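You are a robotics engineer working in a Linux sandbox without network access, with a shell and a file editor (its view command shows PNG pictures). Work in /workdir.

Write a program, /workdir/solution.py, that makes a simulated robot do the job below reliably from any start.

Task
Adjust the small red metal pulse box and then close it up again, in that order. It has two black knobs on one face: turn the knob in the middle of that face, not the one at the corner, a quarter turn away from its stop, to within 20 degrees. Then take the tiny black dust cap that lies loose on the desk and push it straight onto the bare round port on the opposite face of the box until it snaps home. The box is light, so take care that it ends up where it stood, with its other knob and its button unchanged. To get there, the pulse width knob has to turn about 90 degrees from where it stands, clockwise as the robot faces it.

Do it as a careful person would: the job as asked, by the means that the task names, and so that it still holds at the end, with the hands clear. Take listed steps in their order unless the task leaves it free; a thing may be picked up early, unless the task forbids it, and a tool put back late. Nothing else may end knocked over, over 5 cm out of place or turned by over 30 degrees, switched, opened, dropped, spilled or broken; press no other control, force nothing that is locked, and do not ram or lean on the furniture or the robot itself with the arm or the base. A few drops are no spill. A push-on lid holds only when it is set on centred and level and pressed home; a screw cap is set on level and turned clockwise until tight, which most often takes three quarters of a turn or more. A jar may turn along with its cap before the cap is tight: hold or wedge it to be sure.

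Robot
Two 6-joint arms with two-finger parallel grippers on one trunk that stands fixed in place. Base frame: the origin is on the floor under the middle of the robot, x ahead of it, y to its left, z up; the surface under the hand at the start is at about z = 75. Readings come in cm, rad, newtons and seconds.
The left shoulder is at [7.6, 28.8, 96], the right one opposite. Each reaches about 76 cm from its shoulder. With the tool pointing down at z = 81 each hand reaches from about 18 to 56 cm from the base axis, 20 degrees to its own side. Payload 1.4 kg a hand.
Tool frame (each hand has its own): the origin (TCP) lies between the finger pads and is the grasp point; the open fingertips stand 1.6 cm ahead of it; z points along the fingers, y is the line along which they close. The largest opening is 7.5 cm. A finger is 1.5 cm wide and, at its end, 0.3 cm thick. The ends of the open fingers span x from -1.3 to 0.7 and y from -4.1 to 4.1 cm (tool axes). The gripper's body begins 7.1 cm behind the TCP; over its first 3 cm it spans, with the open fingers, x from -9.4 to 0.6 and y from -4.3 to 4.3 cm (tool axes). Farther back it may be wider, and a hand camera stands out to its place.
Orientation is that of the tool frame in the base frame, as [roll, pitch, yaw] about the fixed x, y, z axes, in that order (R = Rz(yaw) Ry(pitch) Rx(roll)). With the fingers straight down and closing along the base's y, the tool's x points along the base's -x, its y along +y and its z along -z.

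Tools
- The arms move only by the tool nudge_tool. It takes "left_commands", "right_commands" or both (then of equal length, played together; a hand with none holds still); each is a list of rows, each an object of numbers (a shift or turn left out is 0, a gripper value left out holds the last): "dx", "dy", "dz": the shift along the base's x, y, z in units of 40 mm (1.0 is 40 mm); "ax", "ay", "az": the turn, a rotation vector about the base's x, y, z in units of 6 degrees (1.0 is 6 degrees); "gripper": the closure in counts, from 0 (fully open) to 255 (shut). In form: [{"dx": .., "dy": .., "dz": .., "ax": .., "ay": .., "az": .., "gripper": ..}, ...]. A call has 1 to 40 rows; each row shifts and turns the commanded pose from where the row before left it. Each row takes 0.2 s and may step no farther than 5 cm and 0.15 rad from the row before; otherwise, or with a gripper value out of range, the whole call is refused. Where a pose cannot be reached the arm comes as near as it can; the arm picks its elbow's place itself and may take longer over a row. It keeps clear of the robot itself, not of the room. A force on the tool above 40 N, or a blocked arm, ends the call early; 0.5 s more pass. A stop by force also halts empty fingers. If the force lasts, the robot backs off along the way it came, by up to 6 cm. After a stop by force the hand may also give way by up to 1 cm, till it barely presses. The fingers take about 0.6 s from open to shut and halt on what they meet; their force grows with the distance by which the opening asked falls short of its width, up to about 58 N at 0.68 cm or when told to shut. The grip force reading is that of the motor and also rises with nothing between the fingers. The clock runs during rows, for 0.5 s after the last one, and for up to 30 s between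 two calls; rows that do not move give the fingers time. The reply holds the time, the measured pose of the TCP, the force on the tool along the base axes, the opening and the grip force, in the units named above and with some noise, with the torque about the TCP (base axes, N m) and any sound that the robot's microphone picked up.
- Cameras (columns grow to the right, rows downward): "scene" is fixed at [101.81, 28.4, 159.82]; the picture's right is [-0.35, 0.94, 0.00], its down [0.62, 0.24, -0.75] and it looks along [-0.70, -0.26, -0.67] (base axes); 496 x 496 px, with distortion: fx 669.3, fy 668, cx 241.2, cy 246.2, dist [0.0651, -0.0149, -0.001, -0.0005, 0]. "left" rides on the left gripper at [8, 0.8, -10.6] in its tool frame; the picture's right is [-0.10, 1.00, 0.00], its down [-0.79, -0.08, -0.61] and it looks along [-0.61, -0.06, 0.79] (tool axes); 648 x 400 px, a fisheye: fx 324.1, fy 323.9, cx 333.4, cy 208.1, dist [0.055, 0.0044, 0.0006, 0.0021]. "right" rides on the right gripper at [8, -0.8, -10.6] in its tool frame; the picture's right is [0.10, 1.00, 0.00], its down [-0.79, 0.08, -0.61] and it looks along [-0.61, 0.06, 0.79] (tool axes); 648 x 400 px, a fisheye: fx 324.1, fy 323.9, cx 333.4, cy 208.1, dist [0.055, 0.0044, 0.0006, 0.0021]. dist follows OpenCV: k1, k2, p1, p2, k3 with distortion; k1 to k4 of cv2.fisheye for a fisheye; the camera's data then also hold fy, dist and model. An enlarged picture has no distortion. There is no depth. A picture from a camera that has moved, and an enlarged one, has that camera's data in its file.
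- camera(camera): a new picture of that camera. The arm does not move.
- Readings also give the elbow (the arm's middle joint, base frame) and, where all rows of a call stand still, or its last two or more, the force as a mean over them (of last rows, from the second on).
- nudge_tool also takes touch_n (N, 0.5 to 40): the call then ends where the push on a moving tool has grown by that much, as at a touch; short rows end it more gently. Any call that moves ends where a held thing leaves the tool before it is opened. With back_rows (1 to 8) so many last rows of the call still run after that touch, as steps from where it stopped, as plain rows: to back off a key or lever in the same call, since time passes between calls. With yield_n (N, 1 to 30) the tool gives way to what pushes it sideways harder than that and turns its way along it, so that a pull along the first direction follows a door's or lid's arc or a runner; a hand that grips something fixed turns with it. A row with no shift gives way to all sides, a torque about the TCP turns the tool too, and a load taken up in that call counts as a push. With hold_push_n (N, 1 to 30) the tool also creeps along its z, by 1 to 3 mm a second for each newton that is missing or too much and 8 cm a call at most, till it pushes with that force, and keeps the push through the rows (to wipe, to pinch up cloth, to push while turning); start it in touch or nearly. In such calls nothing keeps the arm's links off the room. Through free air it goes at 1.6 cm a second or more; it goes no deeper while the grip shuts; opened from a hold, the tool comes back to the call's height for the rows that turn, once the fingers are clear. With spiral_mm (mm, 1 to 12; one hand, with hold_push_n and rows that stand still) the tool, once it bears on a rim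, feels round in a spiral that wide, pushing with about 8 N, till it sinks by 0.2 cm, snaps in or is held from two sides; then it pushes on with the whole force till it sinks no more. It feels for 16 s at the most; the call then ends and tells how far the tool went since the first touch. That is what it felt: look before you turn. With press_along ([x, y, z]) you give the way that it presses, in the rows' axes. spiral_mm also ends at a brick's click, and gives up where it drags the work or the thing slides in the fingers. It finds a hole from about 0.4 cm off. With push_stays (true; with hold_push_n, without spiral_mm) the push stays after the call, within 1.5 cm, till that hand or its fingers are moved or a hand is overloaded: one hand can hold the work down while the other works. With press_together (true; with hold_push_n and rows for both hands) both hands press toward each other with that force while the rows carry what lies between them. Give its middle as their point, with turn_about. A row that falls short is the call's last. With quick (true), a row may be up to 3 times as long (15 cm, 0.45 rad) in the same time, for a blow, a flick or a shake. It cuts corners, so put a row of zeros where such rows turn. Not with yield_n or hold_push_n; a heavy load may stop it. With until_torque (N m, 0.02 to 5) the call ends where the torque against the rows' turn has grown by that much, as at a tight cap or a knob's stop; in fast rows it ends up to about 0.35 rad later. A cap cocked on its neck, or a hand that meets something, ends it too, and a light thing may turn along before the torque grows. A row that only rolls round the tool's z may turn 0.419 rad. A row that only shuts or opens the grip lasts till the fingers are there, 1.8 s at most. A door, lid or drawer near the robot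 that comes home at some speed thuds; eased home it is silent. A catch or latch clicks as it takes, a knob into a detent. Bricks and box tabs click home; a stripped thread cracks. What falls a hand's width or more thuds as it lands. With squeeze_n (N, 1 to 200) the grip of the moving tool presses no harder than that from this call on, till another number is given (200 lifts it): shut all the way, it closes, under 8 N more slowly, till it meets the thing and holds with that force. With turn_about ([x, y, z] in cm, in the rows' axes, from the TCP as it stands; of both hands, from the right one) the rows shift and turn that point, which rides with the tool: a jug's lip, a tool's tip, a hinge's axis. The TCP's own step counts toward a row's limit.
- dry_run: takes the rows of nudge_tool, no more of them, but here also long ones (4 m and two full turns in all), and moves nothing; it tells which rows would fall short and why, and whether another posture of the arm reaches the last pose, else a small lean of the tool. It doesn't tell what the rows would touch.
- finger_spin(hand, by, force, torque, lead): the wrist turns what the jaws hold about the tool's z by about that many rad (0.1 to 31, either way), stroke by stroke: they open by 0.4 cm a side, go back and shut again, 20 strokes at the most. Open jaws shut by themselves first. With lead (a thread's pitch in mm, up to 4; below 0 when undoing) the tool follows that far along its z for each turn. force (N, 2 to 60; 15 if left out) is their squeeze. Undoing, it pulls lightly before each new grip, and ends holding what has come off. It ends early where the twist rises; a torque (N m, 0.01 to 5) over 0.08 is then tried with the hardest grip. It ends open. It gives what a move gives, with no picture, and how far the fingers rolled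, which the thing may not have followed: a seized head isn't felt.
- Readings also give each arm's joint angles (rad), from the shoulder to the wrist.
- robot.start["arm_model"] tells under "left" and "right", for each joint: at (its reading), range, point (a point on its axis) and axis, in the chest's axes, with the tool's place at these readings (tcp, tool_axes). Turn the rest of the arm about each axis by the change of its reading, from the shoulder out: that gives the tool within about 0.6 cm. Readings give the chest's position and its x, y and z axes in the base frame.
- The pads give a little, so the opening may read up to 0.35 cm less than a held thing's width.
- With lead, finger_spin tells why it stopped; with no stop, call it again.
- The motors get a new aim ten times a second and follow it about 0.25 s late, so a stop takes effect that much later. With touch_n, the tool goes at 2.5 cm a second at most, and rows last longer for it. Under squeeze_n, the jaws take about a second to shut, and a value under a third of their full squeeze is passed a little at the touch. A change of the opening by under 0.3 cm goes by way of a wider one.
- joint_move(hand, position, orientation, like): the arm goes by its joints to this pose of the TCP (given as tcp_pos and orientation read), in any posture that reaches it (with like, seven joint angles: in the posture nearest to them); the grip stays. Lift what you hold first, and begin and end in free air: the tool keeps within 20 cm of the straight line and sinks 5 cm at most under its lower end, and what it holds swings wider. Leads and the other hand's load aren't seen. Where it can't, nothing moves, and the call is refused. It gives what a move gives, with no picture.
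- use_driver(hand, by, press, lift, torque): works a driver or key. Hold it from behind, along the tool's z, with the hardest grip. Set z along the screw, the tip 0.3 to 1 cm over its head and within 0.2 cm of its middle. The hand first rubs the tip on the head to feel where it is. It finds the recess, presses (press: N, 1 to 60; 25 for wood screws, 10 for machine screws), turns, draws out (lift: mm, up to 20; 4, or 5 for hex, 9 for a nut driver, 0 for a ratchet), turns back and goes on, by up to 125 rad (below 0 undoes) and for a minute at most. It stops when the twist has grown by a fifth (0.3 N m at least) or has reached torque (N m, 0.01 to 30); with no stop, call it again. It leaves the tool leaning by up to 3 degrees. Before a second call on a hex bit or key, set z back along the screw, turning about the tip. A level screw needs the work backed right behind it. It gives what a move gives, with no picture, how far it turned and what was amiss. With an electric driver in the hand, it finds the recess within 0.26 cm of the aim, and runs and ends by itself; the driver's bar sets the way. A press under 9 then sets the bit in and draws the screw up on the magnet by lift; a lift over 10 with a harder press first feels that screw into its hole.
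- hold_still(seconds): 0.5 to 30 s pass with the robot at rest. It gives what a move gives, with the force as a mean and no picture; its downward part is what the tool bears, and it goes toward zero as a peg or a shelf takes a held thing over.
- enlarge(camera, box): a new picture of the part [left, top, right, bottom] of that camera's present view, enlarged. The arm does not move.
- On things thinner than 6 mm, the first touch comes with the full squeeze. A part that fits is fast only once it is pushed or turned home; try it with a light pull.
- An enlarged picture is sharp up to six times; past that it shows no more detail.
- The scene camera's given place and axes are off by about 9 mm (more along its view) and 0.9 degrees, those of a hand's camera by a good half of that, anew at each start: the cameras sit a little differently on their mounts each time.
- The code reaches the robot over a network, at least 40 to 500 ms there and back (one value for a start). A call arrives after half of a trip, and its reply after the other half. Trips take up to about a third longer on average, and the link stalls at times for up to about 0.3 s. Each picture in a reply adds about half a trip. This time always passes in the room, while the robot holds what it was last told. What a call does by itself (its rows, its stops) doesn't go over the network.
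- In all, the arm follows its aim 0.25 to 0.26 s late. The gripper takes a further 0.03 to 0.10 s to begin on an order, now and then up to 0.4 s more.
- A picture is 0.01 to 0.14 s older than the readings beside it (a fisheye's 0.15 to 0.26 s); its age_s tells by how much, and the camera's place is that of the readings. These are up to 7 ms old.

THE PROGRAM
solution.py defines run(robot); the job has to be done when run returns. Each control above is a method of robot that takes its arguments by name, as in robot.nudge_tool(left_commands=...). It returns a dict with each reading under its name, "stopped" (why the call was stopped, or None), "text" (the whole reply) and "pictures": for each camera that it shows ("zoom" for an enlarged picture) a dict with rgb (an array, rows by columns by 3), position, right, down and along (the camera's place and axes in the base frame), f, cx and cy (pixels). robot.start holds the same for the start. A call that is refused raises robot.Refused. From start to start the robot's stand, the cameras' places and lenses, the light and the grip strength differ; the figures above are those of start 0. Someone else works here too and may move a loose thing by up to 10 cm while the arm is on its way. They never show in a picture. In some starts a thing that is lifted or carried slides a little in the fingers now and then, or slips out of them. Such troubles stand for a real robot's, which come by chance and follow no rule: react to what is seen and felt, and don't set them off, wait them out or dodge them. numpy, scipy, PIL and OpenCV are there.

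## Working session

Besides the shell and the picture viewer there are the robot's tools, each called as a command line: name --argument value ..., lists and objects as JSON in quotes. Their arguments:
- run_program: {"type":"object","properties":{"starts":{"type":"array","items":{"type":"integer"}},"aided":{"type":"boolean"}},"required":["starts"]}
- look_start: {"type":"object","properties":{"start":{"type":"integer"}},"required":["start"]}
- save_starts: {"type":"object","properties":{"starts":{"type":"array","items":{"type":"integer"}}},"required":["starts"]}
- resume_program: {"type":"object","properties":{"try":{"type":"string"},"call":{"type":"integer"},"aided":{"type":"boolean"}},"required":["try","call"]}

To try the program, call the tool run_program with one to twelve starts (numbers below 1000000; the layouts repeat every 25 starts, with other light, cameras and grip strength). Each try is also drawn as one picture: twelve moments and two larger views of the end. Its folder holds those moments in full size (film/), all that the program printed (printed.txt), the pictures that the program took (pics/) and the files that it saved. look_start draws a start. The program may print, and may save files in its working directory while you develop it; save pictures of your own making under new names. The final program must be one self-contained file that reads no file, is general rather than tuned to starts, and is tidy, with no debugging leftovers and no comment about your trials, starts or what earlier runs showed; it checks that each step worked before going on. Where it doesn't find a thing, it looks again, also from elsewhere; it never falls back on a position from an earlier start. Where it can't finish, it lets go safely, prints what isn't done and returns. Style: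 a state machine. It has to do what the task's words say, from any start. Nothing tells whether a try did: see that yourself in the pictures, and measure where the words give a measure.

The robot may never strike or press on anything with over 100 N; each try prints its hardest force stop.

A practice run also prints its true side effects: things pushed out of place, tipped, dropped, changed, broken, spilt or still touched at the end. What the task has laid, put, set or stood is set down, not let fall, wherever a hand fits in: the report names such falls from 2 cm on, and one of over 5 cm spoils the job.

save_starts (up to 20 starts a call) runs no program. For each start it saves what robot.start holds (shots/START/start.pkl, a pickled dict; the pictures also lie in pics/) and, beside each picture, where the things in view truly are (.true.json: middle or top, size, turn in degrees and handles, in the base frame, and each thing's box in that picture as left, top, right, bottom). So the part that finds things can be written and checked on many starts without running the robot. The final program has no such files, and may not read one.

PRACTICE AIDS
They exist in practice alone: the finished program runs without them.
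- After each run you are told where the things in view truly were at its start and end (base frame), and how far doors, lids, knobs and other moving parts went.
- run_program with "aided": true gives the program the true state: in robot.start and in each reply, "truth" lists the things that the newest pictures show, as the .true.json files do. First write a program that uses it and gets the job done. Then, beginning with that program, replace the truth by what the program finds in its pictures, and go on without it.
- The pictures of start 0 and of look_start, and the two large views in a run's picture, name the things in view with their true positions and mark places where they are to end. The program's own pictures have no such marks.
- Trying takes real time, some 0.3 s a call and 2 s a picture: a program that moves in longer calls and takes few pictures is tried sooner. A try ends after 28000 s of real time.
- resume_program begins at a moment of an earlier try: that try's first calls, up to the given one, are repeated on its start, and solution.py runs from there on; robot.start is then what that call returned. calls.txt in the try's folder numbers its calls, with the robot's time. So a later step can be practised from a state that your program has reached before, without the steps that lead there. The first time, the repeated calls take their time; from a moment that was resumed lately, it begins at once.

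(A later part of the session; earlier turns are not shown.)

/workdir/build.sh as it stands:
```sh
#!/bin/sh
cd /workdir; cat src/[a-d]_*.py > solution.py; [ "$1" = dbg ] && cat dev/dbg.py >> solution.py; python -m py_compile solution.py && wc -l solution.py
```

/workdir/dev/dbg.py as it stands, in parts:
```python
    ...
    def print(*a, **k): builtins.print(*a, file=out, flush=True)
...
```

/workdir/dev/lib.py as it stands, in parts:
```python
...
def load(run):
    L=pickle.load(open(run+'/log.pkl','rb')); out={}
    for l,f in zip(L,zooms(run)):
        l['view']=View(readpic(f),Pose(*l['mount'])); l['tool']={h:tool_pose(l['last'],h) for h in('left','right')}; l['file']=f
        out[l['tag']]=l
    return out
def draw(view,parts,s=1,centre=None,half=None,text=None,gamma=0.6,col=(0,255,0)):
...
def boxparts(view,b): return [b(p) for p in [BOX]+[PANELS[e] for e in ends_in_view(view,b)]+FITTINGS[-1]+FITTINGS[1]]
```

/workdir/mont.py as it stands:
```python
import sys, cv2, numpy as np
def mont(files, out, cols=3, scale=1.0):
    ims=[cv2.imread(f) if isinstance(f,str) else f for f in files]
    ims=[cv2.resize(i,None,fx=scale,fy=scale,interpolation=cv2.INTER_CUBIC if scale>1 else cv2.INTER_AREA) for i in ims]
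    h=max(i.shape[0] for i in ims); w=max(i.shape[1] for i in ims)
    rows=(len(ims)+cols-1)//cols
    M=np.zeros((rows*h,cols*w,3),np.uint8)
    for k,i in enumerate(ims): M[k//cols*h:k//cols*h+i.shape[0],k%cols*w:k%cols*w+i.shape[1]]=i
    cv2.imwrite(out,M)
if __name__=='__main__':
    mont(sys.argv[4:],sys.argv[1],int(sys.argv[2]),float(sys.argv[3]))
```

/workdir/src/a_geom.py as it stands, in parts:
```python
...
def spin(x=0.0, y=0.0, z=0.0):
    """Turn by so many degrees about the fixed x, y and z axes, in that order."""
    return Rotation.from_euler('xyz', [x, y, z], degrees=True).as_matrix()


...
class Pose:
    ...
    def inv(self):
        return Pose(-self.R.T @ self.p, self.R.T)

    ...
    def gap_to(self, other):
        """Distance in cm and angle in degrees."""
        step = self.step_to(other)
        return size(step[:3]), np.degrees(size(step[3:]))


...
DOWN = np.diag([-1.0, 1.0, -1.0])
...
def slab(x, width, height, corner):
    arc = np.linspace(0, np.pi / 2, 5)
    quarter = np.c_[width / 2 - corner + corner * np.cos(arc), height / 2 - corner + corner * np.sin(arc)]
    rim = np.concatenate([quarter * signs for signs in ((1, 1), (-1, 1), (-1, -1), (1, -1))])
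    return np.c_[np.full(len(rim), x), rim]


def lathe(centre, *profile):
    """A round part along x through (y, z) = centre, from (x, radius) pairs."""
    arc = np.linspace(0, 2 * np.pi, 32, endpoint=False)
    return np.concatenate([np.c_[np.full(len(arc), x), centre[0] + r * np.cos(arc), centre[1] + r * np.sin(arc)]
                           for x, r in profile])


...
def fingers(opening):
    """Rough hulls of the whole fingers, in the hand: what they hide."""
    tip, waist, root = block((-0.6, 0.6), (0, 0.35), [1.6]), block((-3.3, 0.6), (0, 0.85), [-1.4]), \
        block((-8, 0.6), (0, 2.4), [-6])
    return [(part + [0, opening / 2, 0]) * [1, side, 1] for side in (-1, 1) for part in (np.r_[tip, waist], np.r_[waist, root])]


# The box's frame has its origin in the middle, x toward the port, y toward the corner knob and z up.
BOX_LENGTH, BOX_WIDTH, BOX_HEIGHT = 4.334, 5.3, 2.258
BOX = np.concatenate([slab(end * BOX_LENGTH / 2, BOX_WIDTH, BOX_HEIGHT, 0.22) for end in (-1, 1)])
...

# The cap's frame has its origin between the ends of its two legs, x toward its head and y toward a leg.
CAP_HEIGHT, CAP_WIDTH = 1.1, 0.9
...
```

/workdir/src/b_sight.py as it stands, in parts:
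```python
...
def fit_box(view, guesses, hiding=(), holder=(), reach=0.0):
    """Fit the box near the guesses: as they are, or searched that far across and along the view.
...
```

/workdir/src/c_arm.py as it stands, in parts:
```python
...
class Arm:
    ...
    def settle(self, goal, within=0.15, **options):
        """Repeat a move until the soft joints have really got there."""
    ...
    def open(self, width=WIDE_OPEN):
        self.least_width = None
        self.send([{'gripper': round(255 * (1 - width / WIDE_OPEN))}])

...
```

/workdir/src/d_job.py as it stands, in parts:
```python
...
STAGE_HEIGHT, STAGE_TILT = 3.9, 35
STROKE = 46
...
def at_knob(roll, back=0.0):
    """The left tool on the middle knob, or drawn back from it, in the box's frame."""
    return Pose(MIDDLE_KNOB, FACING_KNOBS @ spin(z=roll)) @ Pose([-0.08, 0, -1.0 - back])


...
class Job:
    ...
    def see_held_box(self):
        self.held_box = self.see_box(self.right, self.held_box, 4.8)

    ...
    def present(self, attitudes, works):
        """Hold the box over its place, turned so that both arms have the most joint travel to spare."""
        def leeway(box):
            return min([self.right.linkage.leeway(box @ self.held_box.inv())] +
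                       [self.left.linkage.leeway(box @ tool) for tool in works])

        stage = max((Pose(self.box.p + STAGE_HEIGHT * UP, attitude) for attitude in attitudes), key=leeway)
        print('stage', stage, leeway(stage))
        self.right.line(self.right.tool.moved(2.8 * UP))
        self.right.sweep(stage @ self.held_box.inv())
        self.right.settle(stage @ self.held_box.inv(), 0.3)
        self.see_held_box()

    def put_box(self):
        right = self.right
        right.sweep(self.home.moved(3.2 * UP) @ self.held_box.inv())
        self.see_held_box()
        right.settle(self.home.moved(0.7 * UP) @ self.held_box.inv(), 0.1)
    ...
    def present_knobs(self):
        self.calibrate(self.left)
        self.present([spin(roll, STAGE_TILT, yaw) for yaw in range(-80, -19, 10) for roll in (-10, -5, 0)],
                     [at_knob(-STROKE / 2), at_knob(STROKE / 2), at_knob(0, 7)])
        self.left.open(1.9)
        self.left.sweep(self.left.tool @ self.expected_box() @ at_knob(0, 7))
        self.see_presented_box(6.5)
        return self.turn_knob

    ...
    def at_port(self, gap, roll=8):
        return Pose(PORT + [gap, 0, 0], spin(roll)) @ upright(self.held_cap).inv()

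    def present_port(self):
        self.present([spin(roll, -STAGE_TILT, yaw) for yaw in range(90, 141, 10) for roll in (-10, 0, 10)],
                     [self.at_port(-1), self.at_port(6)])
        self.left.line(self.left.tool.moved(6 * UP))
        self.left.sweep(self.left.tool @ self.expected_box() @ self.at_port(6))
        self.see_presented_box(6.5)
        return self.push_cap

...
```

```bash
cd /workdir && cat dev/dbg.py && cat dev/lib.py && cat ov.py && ls runs
```

```text
# ======== development only: logging
import builtins, pickle, traceback
np.set_printoptions(precision=2, suppress=True, linewidth=200)
Pose.__repr__ = lambda s: f'<{s.p.round(2)} {np.degrees(turn_of(s.R)).round(1)}>'
_run = run
def run(robot):
    global print, fit_box, fit_cap, fit_fingers
    out = open('out.txt', 'w'); LOG = []; S = dict(n=0, rig=None, calls=0)
    def print(*a, **k): builtins.print(*a, file=out, flush=True)
    def truth(rep):
        o = ''
        for t in rep.get('truth') or []:
            if t['name'] in ('red pulse box', 'pulse box dust cap'): o += f" {t['name'][-3:]}{t['centre']} y{t.get('yaw')} t{t.get('tilt')}"
            if 'knob' in t['name']: o += f" {t['name'][6:10]}={t.get('now')}"
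        return o
    _call, _look, _survey = Rig.call, Arm.look, Arm.survey
    def call(self, control, mover, **a):
        S['calls'] += 1
        try: return _call(self, control, mover, **a)
        finally:
            r = self.reading; h = mover.name; rows = a.get(h + '_commands', [])
            extra = [l for l in r['text'].split('\n') if not l.startswith(('time', 'left_', 'right_', 'chest', 'left j', 'right j'))]
            opt = {k: v for k, v in a.items() if not k.endswith('_commands')}
            g = [x['gripper'] for x in rows if 'gripper' in x][:1]
            print(f"      .{S['calls']} t{r['time']:.0f} {h[0]} n{len(rows)} {np.array(r[h + '_tcp_pos'])} F{r[h + '_ft_force']} w{r[h + '_width']} g{r[h + '_grip_force']} q{np.degrees(mover.joints).round().astype(int)}", opt or '', g or '', ' | '.join(extra)[:400])
    def note(self, kind):
        r = self.rig.reading; S['calls'] += 1
        LOG.append(dict(tag=S['calls'], h=self.name, kind=kind, last={k: v for k, v in r.items() if k not in ('pictures', 'truth')}, mount=(self.mount.p, self.mount.R), fits=[],
                        where=[f.name for f in traceback.extract_stack()[-6:-2]]))
    class Spy:
        def __getattr__(s, k): return getattr(robot, k)
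        def enlarge(s, **a):
            S['rep'] = robot.enlarge(**a); return S['rep']
    def look(self, point, radius):
        v = _look(self, point, radius); note(self, 'zoom'); LOG[-1]['truth'] = S['rep'].get('truth')
        print(f"   look {S['calls']} {self.name} {'/'.join(LOG[-1]['where'][-3:])}", truth(S['rep'])); return v
    def survey(self, height):
        S['calls'] += 1; print('   survey', S['calls'], self.name); return _survey(self, height)
    Rig.call, Arm.look, Arm.survey = call, look, survey
    def spy(f, kind):
        def g(*a, **k):
            p, s = f(*a, **k); LOG[-1]['fits'].append((kind, p.p, p.R, s))
            if kind != 'cap' or s >= max(x[3] for x in LOG[-1]['fits'] if x[0] == 'cap'): print('    ', kind, p.inv() if kind == 'box' else p, round(s, 2))
            return p, s
        return g
    keep = fit_box, fit_cap, fit_fingers
    fit_box, fit_cap, fit_fingers = spy(fit_box, 'box'), spy(fit_cap, 'cap'), spy(fit_fingers, 'fin')
    try: _run(Spy())
    except Exception: print(traceback.format_exc()); builtins.print(traceback.format_exc()[-300:])
    finally:
        pickle.dump(LOG, open('log.pkl', 'wb')); Rig.call, Arm.look, Arm.survey = _call, _look, _survey; fit_box, fit_cap, fit_fingers = keep
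import glob,pickle,json,sys
for f in sorted(glob.glob('/workdir/src/[abc]_*.py')): exec(compile(open(f).read(),f,'exec'))
sys.path.insert(0,'/workdir')
from mont import mont
np.set_printoptions(precision=3,suppress=True,linewidth=200)
Pose.__repr__=lambda s:f'<{s.p.round(2)} {np.degrees(turn_of(s.R)).round(1)}>'
def tool_pose(rep,h): return Pose(rep[h+'_tcp_pos'],Rotation.from_euler('xyz',rep[h+'_orientation']).as_matrix())
def zooms(run): return sorted(glob.glob(run+'/pics/*_zoom.png'),key=lambda f:int(f.split('/')[-1].split('_')[0]))
def readpic(f):
    pic=json.load(open(f[:-3]+'json')); pic['rgb']=cv2.imread(f)[...,::-1]; return pic
def load(run):
    L=pickle.load(open(run+'/log.pkl','rb')); out={}
    for l,f in zip(L,zooms(run)):
        l['view']=View(readpic(f),Pose(*l['mount'])); l['tool']={h:tool_pose(l['last'],h) for h in('left','right')}; l['file']=f
        out[l['tag']]=l
    return out
def draw(view,parts,s=1,centre=None,half=None,text=None,gamma=0.6,col=(0,255,0)):
    im=(255*(view.rgb[...,::-1]/255)**gamma).astype('u1').copy()
    if s!=1: im=cv2.resize(im,None,fx=s,fy=s,interpolation=cv2.INTER_CUBIC)
    for P in parts:
        cv2.polylines(im,[cv2.convexHull(np.clip(((view.project(P)+.5)*s-.5)*16,-1e6,1e6).astype(np.int32))],True,col,1,cv2.LINE_AA,4)
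    if centre is not None:
        c=np.clip(view.project(np.array(centre,float))*s,0,648*s).astype(int); im=cv2.copyMakeBorder(im,half,half,half,half,0)[c[1]:c[1]+2*half,c[0]:c[0]+2*half].copy()
    if text: cv2.putText(im,text,(4,18),0,0.55,(0,255,255),1,cv2.LINE_AA)
    return im
def boxparts(view,b): return [b(p) for p in [BOX]+[PANELS[e] for e in ends_in_view(view,b)]+FITTINGS[-1]+FITTINGS[1]]
# ov.py run first last [cols scale] : overlays of logged fits
exec(open('/workdir/dev/lib.py').read())
run=glob.glob('/workdir/runs/'+sys.argv[1]+'*')[-1]; L=load(run); ims=[]
sel=[int(x) for x in sys.argv[2].split(',')] if '-' not in sys.argv[2] else range(int(sys.argv[2].split('-')[0]),int(sys.argv[2].split('-')[1])+1)
for t,l in L.items():
    if t not in sel: continue
    v=l['view']; parts=[]; txt=f"{t} {l['h']}"
    for kind in('box','cap','fin'):
        f=[x for x in l['fits'] if x[0]==kind]
        if f:
            _,p,R,s=max(f,key=lambda x:x[3]); b=Pose(p,R); txt+=f' {kind} {s:.2f}'
            parts+=[b(x) for x in {'box':[BOX]+[PANELS[e] for e in ends_in_view(v,b)]+sum([FITTINGS[e] for e in ends_in_view(v,b)],[]),'cap':CAP,'fin':fingertips(7.5)}[kind]]
    ims.append(draw(v,[] if 'raw' in sys.argv else parts,text=txt))
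mont(ims,'/workdir/v/a.png',int(sys.argv[3]) if len(sys.argv)>3 else 5,float(sys.argv[4]) if len(sys.argv)>4 else 0.55)
003_start0
004_start0
005_start0
006_start18
007_start1
008_start0
008_start12
008_start2
008_start22
008_start4
008_start6
009_start0
010_start0
```

View /workdir/start0/pics/000_scene.png

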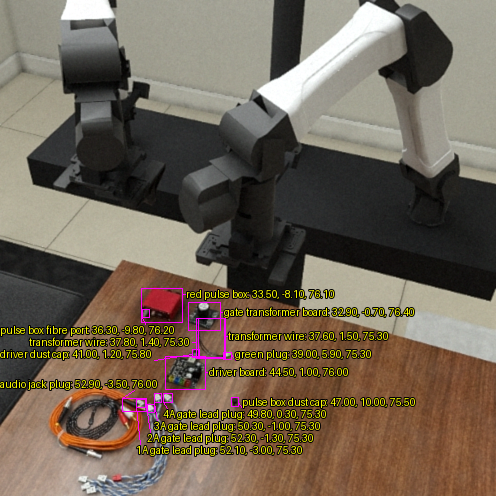

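```bash
cd /workdir && cut -c1-260 runs/010_start0/out.txt | tail -60; ls runs/010_start0; cat shots/0/pics/000_scene.true.json | head -c 3000
```

```text
      .27 t42 l n4 [28.31 -3.45 83.66] F[0.3, 2.4, 2.2] w1.92 g0.1 q[ 71  21 142 -35 116 -48]   
      .28 t43 l n1 [28.41 -3.8  83.79] F[-1.2, 4.7, 2.7] w1.92 g0.0 q[ 71  21 142 -35 116 -47]   
   look 29 left steer/see_presented_box/see_box  widt=0.0 box[33.1, -6.8, 79.1] y-40.0 t35 rate=0.0
     box <[-6.84  0.36  0.43] [54.5 80.9 50.8]> 0.64
     box <[-6.82  0.23  0.43] [53.9 81.4 51.4]> 0.74
pointer -135.48580764311524 -135.1145911569365
      .30 t45 l n1 [28.86 -4.66 82.74] F[-1.0, 2.9, 2.8] w1.92 g0.1 q[ 71  27 141 -43 117 -48]   
      .31 t46 l n1 [29.03 -4.95 83.01] F[-0.5, 1.4, 2.4] w1.92 g0.1 q[ 71  27 141 -44 117 -48]   
      .32 t47 l n1 [29.01 -4.84 82.89] F[0.8, -0.7, -0.6] w1.92 g0.0 q[ 71  27 141 -44 117 -49]   
      .33 t48 l n1 [29.13 -4.73 82.87] F[-1.0, -1.2, 0.8] w1.92 g0.1 q[ 71  27 141 -44 117 -49]   
      .34 t48 l n1 [29.04 -4.62 82.77] F[0.2, -0.4, 1.0] w1.92 g0.0 q[ 71  27 141 -44 117 -49]   
   look 35 left steer/see_presented_box/see_box  widt=0.0 box[33.2, -6.8, 79.1] y-40.0 t35 rate=0.0
     box <[-5.51  0.    0.05] [53.4 78.1 51.7]> 0.47
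     box <[-5.32 -0.21 -0.15] [50.3 75.5 53.7]> 0.74
      .36 t51 l n1 [29.01 -3.9  82.27] F[0.0, -0.2, -2.8] w1.92 g0.0 q[ 70  25 140 -37 115 -48]   
      .37 t52 l n1 [29.24 -4.55 83.07] F[-0.1, -0.5, -5.2] w1.92 g0.0 q[ 70  24 139 -35 115 -48]   
      .38 t52 l n1 [29.26 -4.6  83.09] F[0.1, -2.1, -2.3] w1.92 g0.0 q[ 70  24 139 -35 115 -47]   
      .39 t53 l n1 [29.24 -4.56 83.1 ] F[0.3, -3.5, -2.1] w1.92 g0.0 q[ 70  24 139 -35 115 -47]   
      .40 t54 l n1 [29.22 -4.51 83.09] F[0.4, -4.5, -4.1] w1.92 g0.1 q[ 70  24 139 -35 115 -47]   
      .41 t55 l n1 [29.22 -4.5  83.11] F[-0.1, -2.9, -0.5] w1.92 g0.0 q[ 70  24 139 -35 115 -47]   
      .42 t56 l n1 [29.18 -4.41 83.11] F[0.0, -1.3, 0.0] w1.92 g0.0 q[ 70  24 140 -36 115 -47]   
      .43 t56 l n1 [29.2  -4.44 83.14] F[-0.6, 0.2, 1.2] w1.92 g0.1 q[ 70  24 140 -36 115 -47]   
      .44 t57 l n1 [29.18 -4.45 83.13] F[-1.2, 0.8, 0.5] w1.92 g0.1 q[ 70  24 140 -36 115 -47]   
      .45 t58 l n1 [29.15 -4.43 83.06] F[-1.8, 2.1, -0.1] w1.92 g0.0 q[ 70  24 140 -35 115 -47]   
   look 46 left steer/see_presented_box/see_box  widt=0.0 box[33.2, -6.8, 79.1] y-40.0 t35 rate=0.0
     box <[-5.57  0.05  0.06] [52.  78.9 51.9]> 0.69
     box <[-5.58  0.05  0.06] [52.  78.8 51.9]> 0.71
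      .47 t60 l n1 [29.81 -5.08 82.35] F[-1.2, 3.1, 2.2] w1.92 g0.1 q[ 69  27 137 -36 114 -48]   
      .48 t61 l n1 [30.11 -5.25 82.41] F[-1.3, 1.7, 1.3] w1.92 g0.1 q[ 69  27 137 -37 114 -49]   
      .49 t62 l n1 [30.02 -5.32 82.39] F[-0.9, 0.4, -0.3] w1.92 g0.0 q[ 69  27 137 -37 114 -48]   
      .50 t62 l n1 [29.98 -5.2  82.22] F[-0.6, -0.2, -0.4] w1.92 g0.0 q[ 69  27 137 -37 114 -48]   
      .51 t63 l n1 [30.02 -5.18 82.22] F[-0.1, -0.2, -1.3] w1.92 g0.3 q[ 69  27 137 -37 114 -48]   
      .52 t64 l n1 [29.94 -5.07 82.17] F[0.0, 0.1, -1.4] w1.92 g0.1 q[ 69  27 137 -36 114 -48]   
      .53 t65 l n1 [29.99 -5.05 82.2 ] F[-0.1, -0.4, -4.2] w1.92 g0.1 q[ 69  27 137 -36 114 -48]   
      .54 t66 l n1 [29.92 -5.22 82.29] F[1.4, -0.2, -3.6] w1.92 g0.1 q[ 69  27 137 -36 114 -48]   
      .55 t66 l n1 [30.06 -5.2  82.36] F[-0.2, -2.1, -1.8] w1.92 g0.0 q[ 69  27 137 -37 114 -48]   
      .56 t67 l n1 [30.02 -5.24 82.38] F[1.1, -2.1, -2.4] w1.92 g0.0 q[ 69  27 137 -37 114 -48]   
   look 57 left steer/see_presented_box/see_box  widt=0.0 rate=0.0 box[33.2, -6.8, 79.1] y-40.0 t35
     box <[-4.22 -0.04  0.15] [51.9 78.6 52. ]> 0.66
     box <[-4.22 -0.04  0.15] [51.9 78.6 52. ]> 0.66
Traceback (most recent call last):
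  File "solution.py", line 883, in run
    try: _run(Spy())
         ~~~~^^^^^^^
  File "solution.py", line 833, in run
    Job(robot).run()
    ~~~~~~~~~~~~~~^^
  File "solution.py", line 596, in run
    state = state()
  File "solution.py", line 731, in turn_knob
    self.steer(at_knob(-stroke / 2), 0.15)
    ~~~~~~~~~~^^^^^^^^^^^^^^^^^^^^^^^^^^^^
  File "solution.py", line 642, in steer
    box = self.see_presented_box()
  File "solution.py", line 634, in see_presented_box
    box = self.see_box(self.left, self.expected_box(), radius, [self.held_box.inv()(part) for part in fingers(BOX_WIDTH)])
  File "solution.py", line 623, in see_box
    raise Trouble(f'the {arm.name} camera does not show the box clearly')
<run_path>.Trouble: the left camera does not show the box clearly

calls.txt
film
film.png
log.pkl
out.txt
pics
printed.txt
solution.py
{"time_s": 0.0, "things": [{"name": "pulse width knob", "centre": [30.8, -8.0, 76.2], "handles": [[30.8, -8.0, 76.2]], "moves": "turns", "axis": [1.0, -0.01, 0.0], "pivot": [31.4, -8.0, 76.2], "now": 0.0, "shut_open": [0.0, 270.0]}, {"name": "pulse box fibre port", "centre": [36.3, -9.8, 76.2], "size": [0.8, 0.8, 1.3], "yaw": 90.0, "tilt": 90, "foot_top_z": [75.8, 76.6], "box": [142, 309, 149, 317]}, {"name": "green plug", "centre": [39.0, 5.9, 75.3], "size": [0.8, 0.6, 1.1], "yaw": -143.0, "tilt": 90, "foot_top_z": [75.0, 75.6], "box": [223, 352, 231, 359]}, {"name": "gate transformer board", "centre": [32.9, -0.7, 76.4], "size": [4.2, 4.1, 2.8], "yaw": -5.0, "tilt": 0, "foot_top_z": [75.0, 77.8], "box": [188, 302, 220, 330]}, {"name": "transformer wire", "centre": [37.6, 1.5, 75.3], "corners": [[34.4, -0.8, 75.9], [39.5, 4.6, 75.2], [39.2, 5.4, 75.3], [33.8, -0.9, 75.9]], "top_z": 75.9, "box": [198, 318, 224, 357]}, {"name": "transformer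 wire", "centre": [37.8, 1.4, 75.3], "corners": [[34.9, -1.2, 75.8], [39.9, 4.2, 75.1], [39.4, 5.6, 75.3], [33.7, -1.1, 75.9]], "top_z": 75.9, "box": [196, 318, 225, 358]}, {"name": "driver dust cap", "centre": [41.0, 1.2, 75.8], "size": [0.9, 0.9, 1.1], "yaw": -89.0, "tilt": 90, "foot_top_z": [75.4, 76.3], "box": [192, 349, 199, 357]}, {"name": "driver board", "centre": [44.5, 1.0, 76.0], "size": [4.9, 4.8, 2.1], "yaw": 1.0, "tilt": 0, "foot_top_z": [75.0, 77.1], "box": [165, 356, 205, 389]}, {"name": "pulse box dust cap", "centre": [47.0, 10.0, 75.5], "size": [0.9, 0.9, 1.1], "yaw": 180.0, "tilt": 0, "foot_top_z": [75.0, 76.1], "box": [231, 397, 238, 406]}, {"name": "red pulse box", "centre": [33.5, -8.1, 76.1], "size": [4.3, 5.3, 2.3], "yaw": 0.0, "tilt": 0, "foot_top_z": [75.0, 77.3], "box": [141, 288, 182, 322]}, {"name": "pulse rate knob", "centre": [30.9, -6.4, 76.2], "handles": [[30.8, -6.4, 76.2]], "moves": "turns", "axis": [1.0, -0.01, 0.0], "pivot": [31.4, -6.4, 76.2], "now": 0.0, "shut_open": [0.0, 270.0]}, {"name": "4A gate lead plug", "centre": [49.8, 0.3, 75.3], "size": [0.8, 0.6, 1.1], "yaw": 160.0, "tilt": 90, "foot_top_z": [75.0, 75.7], "box": [163, 393, 172, 402]}, {"name": "3A gate lead plug", "centre": [50.3, -1.0, 75.3], "size": [0.8, 0.6, 1.1], "yaw": 137.0, "tilt": 90, "foot_top_z": [75.0, 75.7], "box": [154, 393, 161, 402]}, {"name": "2A gate lead plug", "centre": [52.3, -1.3, 75.3], "size": [0.8, 0.6, 1.1], "yaw": -38.0, "tilt": 90, "foot_top_z": [75.0, 75.7], "box": [147, 404, 154, 412]}, {"name": "1A gate lead plug", "centre": [52.1, -3.0, 75.3], "size": [0.8, 0.6, 1.1], "yaw": 155.0, "tilt": 90, "foot_top_z": [75.0, 75.7], "box": [136, 399, 145, 407]}, {"name": "audio jack plug", "centre": [52.9, -3.5, 76.0], "size": [0.9, 0.9, 3.8], "yaw": -5.0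, "tilt": 89, "foot_top_z": [75.5, 76.4], "box": [122, 398, 146, 411]}]}
```

```bash
cd /workdir && python - <<'E'
import re
s=open('src/a_geom.py').read()
a=s.index('BOX_LENGTH, BOX_WIDTH'); b=s.index("# The cap's frame")
s=s[:a]+'''BOX_LENGTH, BOX_WIDTH, BOX_HEIGHT = 4.317, 5.3, 2.298
BOX = np.concatenate([slab(end * BOX_LENGTH / 2, BOX_WIDTH, BOX_HEIGHT, 0.26) for end in (-1, 1)])
KNOB_END, PORT_END = -1, 1
PANELS = {end: slab(end * 2.135, 5.109, 2.088, 0.06) for end in (KNOB_END, PORT_END)}
MIDDLE_KNOB, CORNER_KNOB = np.array([-3.19, 0.07, 0.05]), np.array([-3.19, 1.7, 0.05])
PORT = np.array([3.42, -1.66, 0.04])
FITTINGS = {KNOB_END: [lathe(knob[1:], (-2.15, 0.53), (knob[0], 0.48)) for knob in (MIDDLE_KNOB, CORNER_KNOB)],
            PORT_END: [lathe(PORT[1:], (2.15, 0.42), (PORT[0], 0.355)), lathe((-0.4, 0.05), (2.15, 0.36), (2.9, 0.25))]}

'''+s[b:]
open('src/a_geom.py','w').write(s)
E
cat > t1.py <<'E'
exec(open('/workdir/dev/lib.py').read())
L=load('runs/010_start0'); ims=[]
for t,l in L.items():
    f=[x for x in l['fits'] if x[0]=='box']
    if not f: continue
    _,p,R,s=max(f,key=lambda x:x[3]); b=Pose(p,R); v=l['view']
    w=l['last'][l['h']+'_width']
    holder=[Pose([-0.3,0,2.3],DOWN)(x) for x in fingers(5.3)] if l['h']=='left' else ()
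    b2,s2=fit_box(v,[b],fingers(w),holder)
    print(t,l['h'],round(s,2),round(s2,2),b2.inv(),b.gap_to(b2))
    ims.append(draw(v,boxparts(v,b2),text=f'{t} {s2:.2f}'))
mont(ims,'v/a.png',5,0.55)
E
python t1.py
```

```text
2 right 0.79 0.84 <[-2.39 -5.43 20.86] [   1.4 -178.3   -0.7]> (0.08454659050716744, np.float64(0.685431906466733))
7 right 0.78 0.83 <[ 0.55 -0.3   7.24] [   0.2 -179.5    0.1]> (0.03623406788886461, np.float64(0.5749093721682708))
10 right 0.79 0.89 <[-0.08  0.01  3.57] [  -0.3 -179.8    0.3]> (0.03540923554002582, np.float64(0.2600993250282532))
12 right 0.77 0.88 <[-0.17 -0.05  1.78] [  -0.4 -179.     0.4]> (0.038309469173636174, np.float64(0.4497926387202014))
14 right 0.84 0.92 <[-0.23 -0.03  0.76] [   0.1 -179.4   -0.2]> (0.03018043670375393, np.float64(0.200793155311446))
16 right 0.79 0.9 <[-0.24 -0.01  0.76] [   0.2 -179.3   -0.2]> (0.036082472706134294, np.float64(0.3292066127722568))
22 right 0.81 0.99 <[-0.09  0.03  2.38] [  -0.5 -178.     1.7]> (0.025737013873897978, np.float64(0.3813657002865649))
26 left 0.79 1.0 <[-9.84  3.23 -1.42] [66.4 79.4 63.1]> (0.04526960856512228, np.float64(0.3604766213629121))
29 left 0.74 0.87 <[-6.67  0.12  0.18] [51.8 78.8 52.9]> (0.23339355803144998, np.float64(3.3632066038786))
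35 left 0.74 0.81 <[-5.24 -0.27 -0.11] [50.4 75.9 53.9]> (0.08440887639596338, np.float64(0.46406284195345976))
46 left 0.71 0.91 <[-5.49 -0.01  0.09] [52.  79.3 52.1]> (0.09295440779818377, np.float64(0.4706614354562021))
57 left 0.66 0.82 <[-4.14 -0.09  0.17] [52.  79.  52.2]> (0.08001291008115805, np.float64(0.4442174662845193))
```

View /workdir/v/a.png

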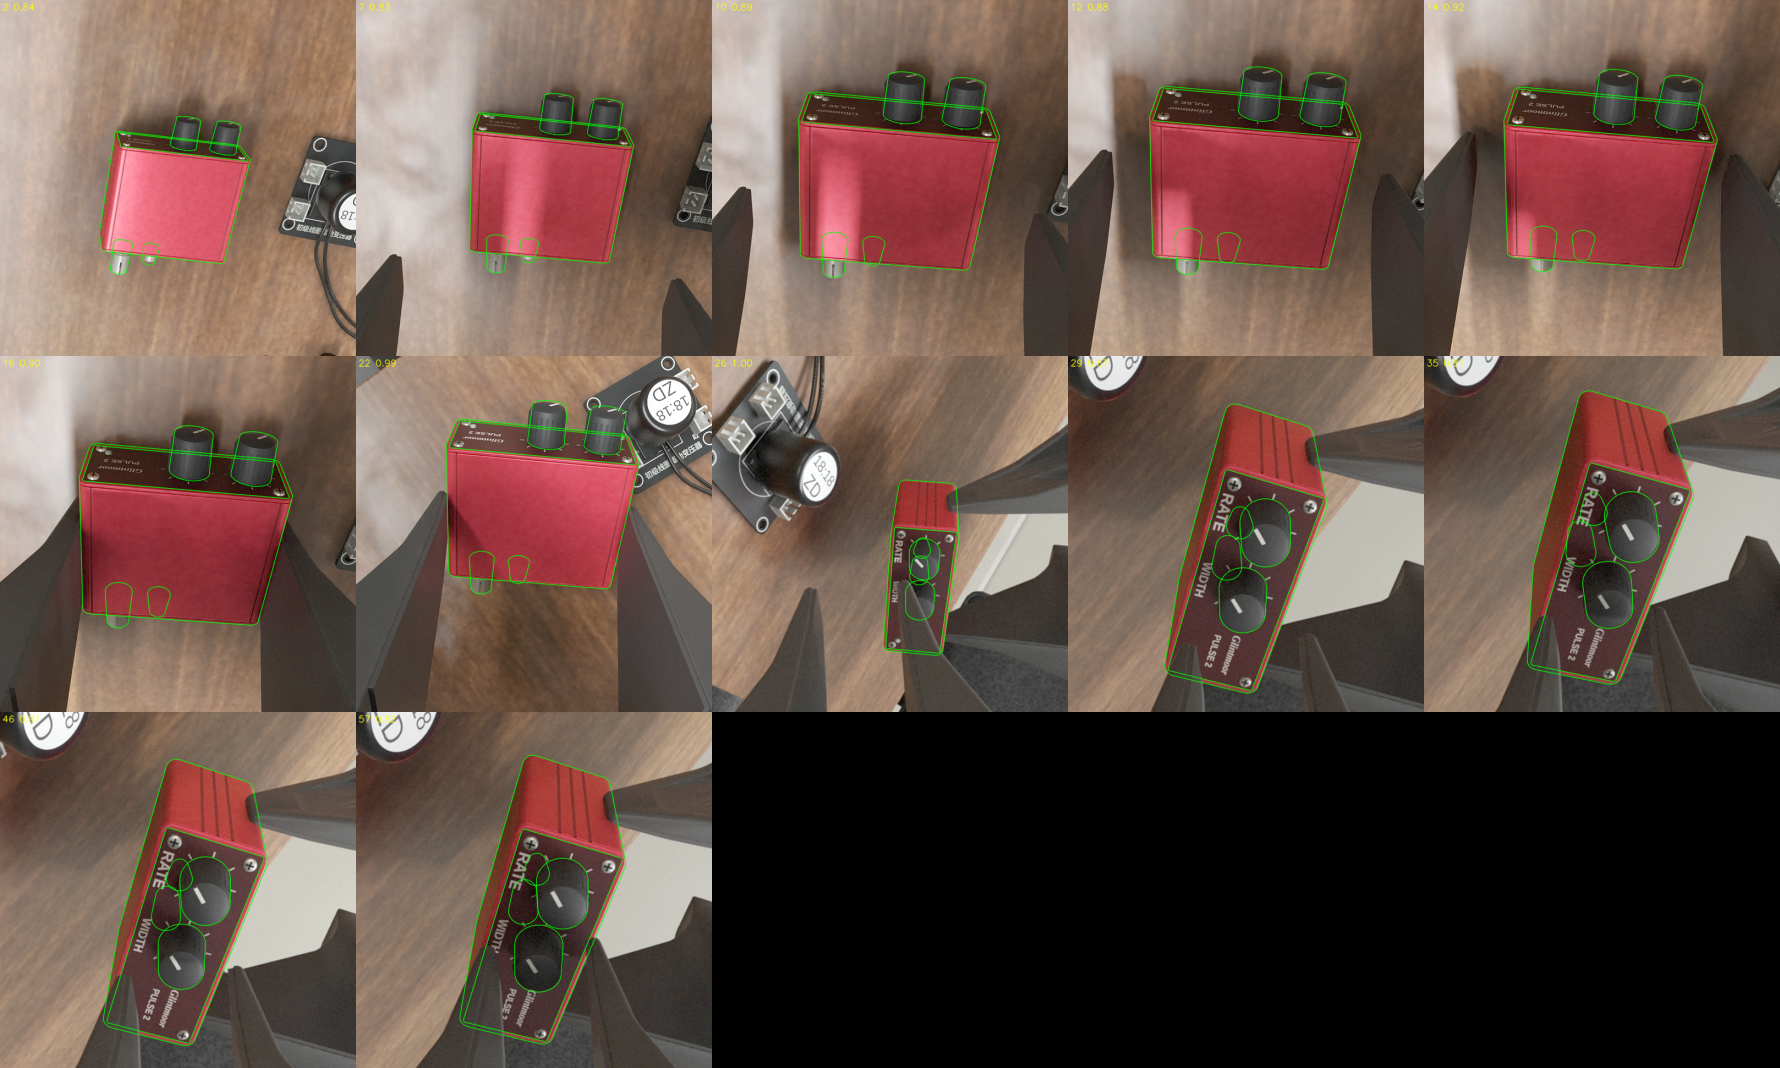

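```bash
cd /workdir && python - <<'E'
s=open('src/d_job.py').read()
s=s.replace("for yaw in range(-80, -19, 10) for roll in (-10, -5, 0)]","for yaw in (-70, -60, -50) for roll in (-10, -5, 0)]")
s=s.replace("""        self.right.settle(stage @ self.held_box.inv(), 0.3)
        self.see_held_box()
""","""        self.right.settle(stage @ self.held_box.inv(), 0.3)
        self.see_held_box()
        if self.held_box.inv().p[2] > 1.6:
            self.put_box()
            return False
        return True
""")
s=s.replace("""        self.present([spin(roll, STAGE_TILT, yaw) for yaw in (-70, -60, -50) for roll in (-10, -5, 0)],
                     [at_knob(-STROKE / 2), at_knob(STROKE / 2), at_knob(0, 7)])
""","""        if not self.present([spin(roll, STAGE_TILT, yaw) for yaw in (-70, -60, -50) for roll in (-10, -5, 0)],
                     [at_knob(-STROKE / 2), at_knob(STROKE / 2), at_knob(0, 7)]):
            return self.take_box
""")
s=s.replace("""        self.present([spin(roll, -STAGE_TILT, yaw) for yaw in range(90, 141, 10) for roll in (-10, 0, 10)],
                     [self.at_port(-1), self.at_port(6)])
""","""        if not self.present([spin(roll, -STAGE_TILT, yaw) for yaw in range(90, 141, 10) for roll in (-10, 0, 10)],
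                     [self.at_port(-1), self.at_port(6)]):
            return self.take_box
""")
open('src/d_job.py','w').write(s)
E
./build.sh dbg
```

```text
889 solution.py
```

run_program --starts '[0,4]' --aided true

```text
start 0: the program ran to its end; ended at 199 s after 163 calls; force stops 0; side effects: pulse cap is still touched; picture: runs/011_start0/film.png
truly, at the start (base frame, cm): pulse width knob middle [30.8, -8.0, 76.2], turned to 0.0 degrees (shut 0.0, open 270.0); pulse box fibre port middle [36.3, -9.8, 76.2], turned 90.0 degrees; green plug middle [39.0, 5.9, 75.3], turned -143.0 degrees; gate transformer board middle [32.9, -0.7, 76.4], turned -5.0 degrees; transformer wire middle [37.6, 1.5, 75.3]; transformer wire middle [37.8, 1.4, 75.3]; driver dust cap middle [41.0, 1.2, 75.8], turned -89.0 degrees; driver board middle [44.5, 1.0, 76.0], turned 1.0 degrees; pulse box dust cap middle [47.0, 10.0, 75.5], turned 180.0 degrees; red pulse box middle [33.5, -8.1, 76.1], turned 0.0 degrees; pulse rate knob middle [30.9, -6.4, 76.2], turned to 0.0 degrees (shut 0.0, open 270.0); 4A gate lead plug middle [49.8, 0.3, 75.3], turned 160.0 degrees; 3A gate lead plug middle [50.3, -1.0, 75.3], turned 137.0 degrees; 2A gate lead plug middle [52.3, -1.3, 75.3], turned -38.0 degrees; 1A gate lead plug middle [52.1, -3.0, 75.3], turned 155.0 degrees; audio jack plug middle [52.9, -3.5, 76.0], turned -5.0 degrees
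truly, at the end (base frame, cm): pulse width knob middle [30.3, -9.0, 76.2], turned to 94.5 degrees (shut 0.0, open 270.0); pulse box fibre port middle [36.0, -9.5, 76.2], turned 102.0 degrees; pulse box dust cap middle [46.2, 10.4, 76.1], turned -180.0 degrees; red pulse box middle [32.9, -8.5, 76.1], turned 12.0 degrees; pulse rate knob middle [29.9, -7.4, 76.2], turned to 0.0 degrees (shut 0.0, open 270.0); green plug middle [39.0, 5.9, 75.3], turned -143.0 degrees; driver board middle [44.5, 1.0, 76.0], turned 1.0 degrees; gate transformer board middle [32.9, -0.7, 76.4], turned -5.0 degrees; driver dust cap middle [41.0, 1.2, 75.8], turned -89.0 degrees; 4A gate lead plug middle [49.8, 0.3, 75.3], turned 160.0 degrees; 3A gate lead plug middle [50.3, -1.0, 75.3], turned 137.0 degrees; transformer wire middle [37.8, 1.4, 75.3]; transformer wire middle [37.6, 1.5, 75.3]; 2A gate lead plug middle [52.3, -1.3, 75.3], turned -38.0 degrees; 1A gate lead plug middle [52.1, -3.0, 75.3], turned 155.0 degrees; number 4 gate lead middle [59.0, 2.7, 75.2]
truly, parts that move: pulse width knob turns from 0 (shut) to 270 (open) degrees: 0 at the start, 0 to 94.5 on the way, 94.5 at the end; pulse rate knob turns from 0 (shut) to 270 (open) degrees: 0 at the start, 0 to 0 on the way, 0 at the end; pulse box power button slides from 0 (shut) to 2 (open) mm: -0 at the start, -0 to -0 on the way, -0 at the end
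ommands': rows[first:first + 40]}, **options)
  File "solution.py", line 857, in call
    try: return _call(self, control, mover, **a)
                ~~~~~^^^^^^^^^^^^^^^^^^^^^^^^^^^
  File "solution.py", line 551, in call
    raise Slipped(arm)
<run_path>.Slipped: the right hand lost what it held

start 4: the program ran to its end; ended at 413 s after 316 calls; force stops 0; side effects: none; picture: runs/011_start4/film.png
truly, at the start (base frame, cm): pulse width knob middle [35.8, -13.0, 76.2], turned to 0.0 degrees (shut 0.0, open 270.0); pulse box fibre port middle [41.3, -14.8, 76.2], turned 90.0 degrees; green plug middle [44.0, 0.9, 75.3], turned -143.0 degrees; gate transformer board middle [37.9, -5.7, 76.4], turned -5.0 degrees; transformer wire middle [42.6, -3.5, 75.3]; transformer wire middle [42.8, -3.6, 75.3]; driver dust cap middle [46.0, -3.8, 75.8], turned -89.0 degrees; pulse rate knob middle [35.9, -11.4, 76.2], turned to 0.0 degrees (shut 0.0, open 270.0); pulse box dust cap middle [52.0, 5.0, 75.5], turned 180.0 degrees; driver board middle [49.5, -4.0, 76.0], turned 1.0 degrees; red pulse box middle [38.5, -13.1, 76.1], turned 0.0 degrees; 4A gate lead plug middle [54.8, -4.7, 75.3], turned 160.0 degrees; 3A gate lead plug middle [55.3, -6.0, 75.3], turned 137.0 degrees; 2A gate lead plug middle [57.3, -6.3, 75.3], turned -38.0 degrees; 1A gate lead plug middle [57.1, -8.0, 75.3], turned 155.0 degrees; audio jack plug middle [57.9, -8.5, 76.0], turned -5.0 degrees
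truly, at the end (base frame, cm): pulse width knob middle [36.0, -12.9, 76.2], turned to 90.0 degrees (shut 0.0, open 270.0); pulse box fibre port middle [41.5, -14.6, 76.2], turned 90.0 degrees; red pulse box middle [38.7, -13.0, 76.1], turned 0.0 degrees; pulse rate knob middle [36.0, -11.3, 76.2], turned to 0.0 degrees (shut 0.0, open 270.0); pulse box dust cap middle [41.9, -14.6, 76.2], turned -90.0 degrees; gate transformer board middle [37.9, -5.7, 76.4], turned -5.0 degrees; transformer wire middle [42.8, -3.6, 75.3]; transformer wire middle [42.6, -3.5, 75.3]; driver dust cap middle [46.0, -3.8, 75.8], turned -89.0 degrees; driver board middle [49.5, -4.0, 76.0], turned 1.0 degrees; green plug middle [44.0, 0.9, 75.3], turned -143.0 degrees; 3A gate lead plug middle [55.3, -6.0, 75.3], turned 137.0 degrees; 4A gate lead plug middle [54.8, -4.7, 75.3], turned 160.0 degrees; 1A gate lead plug middle [57.1, -8.0, 75.3], turned 155.0 degrees; audio jack plug middle [57.9, -8.5, 76.0], turned -5.0 degrees; 2A gate lead plug middle [57.3, -6.3, 75.3], turned -38.0 degrees
truly, parts that move: pulse width knob turns from 0 (shut) to 270 (open) degrees: 0 at the start, 0 to 98.2 on the way, 90 at the end; pulse rate knob turns from 0 (shut) to 270 (open) degrees: 0 at the start, 0 to 0 on the way, 0 at the end; pulse box power button slides from 0 (shut) to 2 (open) mm: -0 at the start, -0 to -0 on the way, -0 at the end
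```

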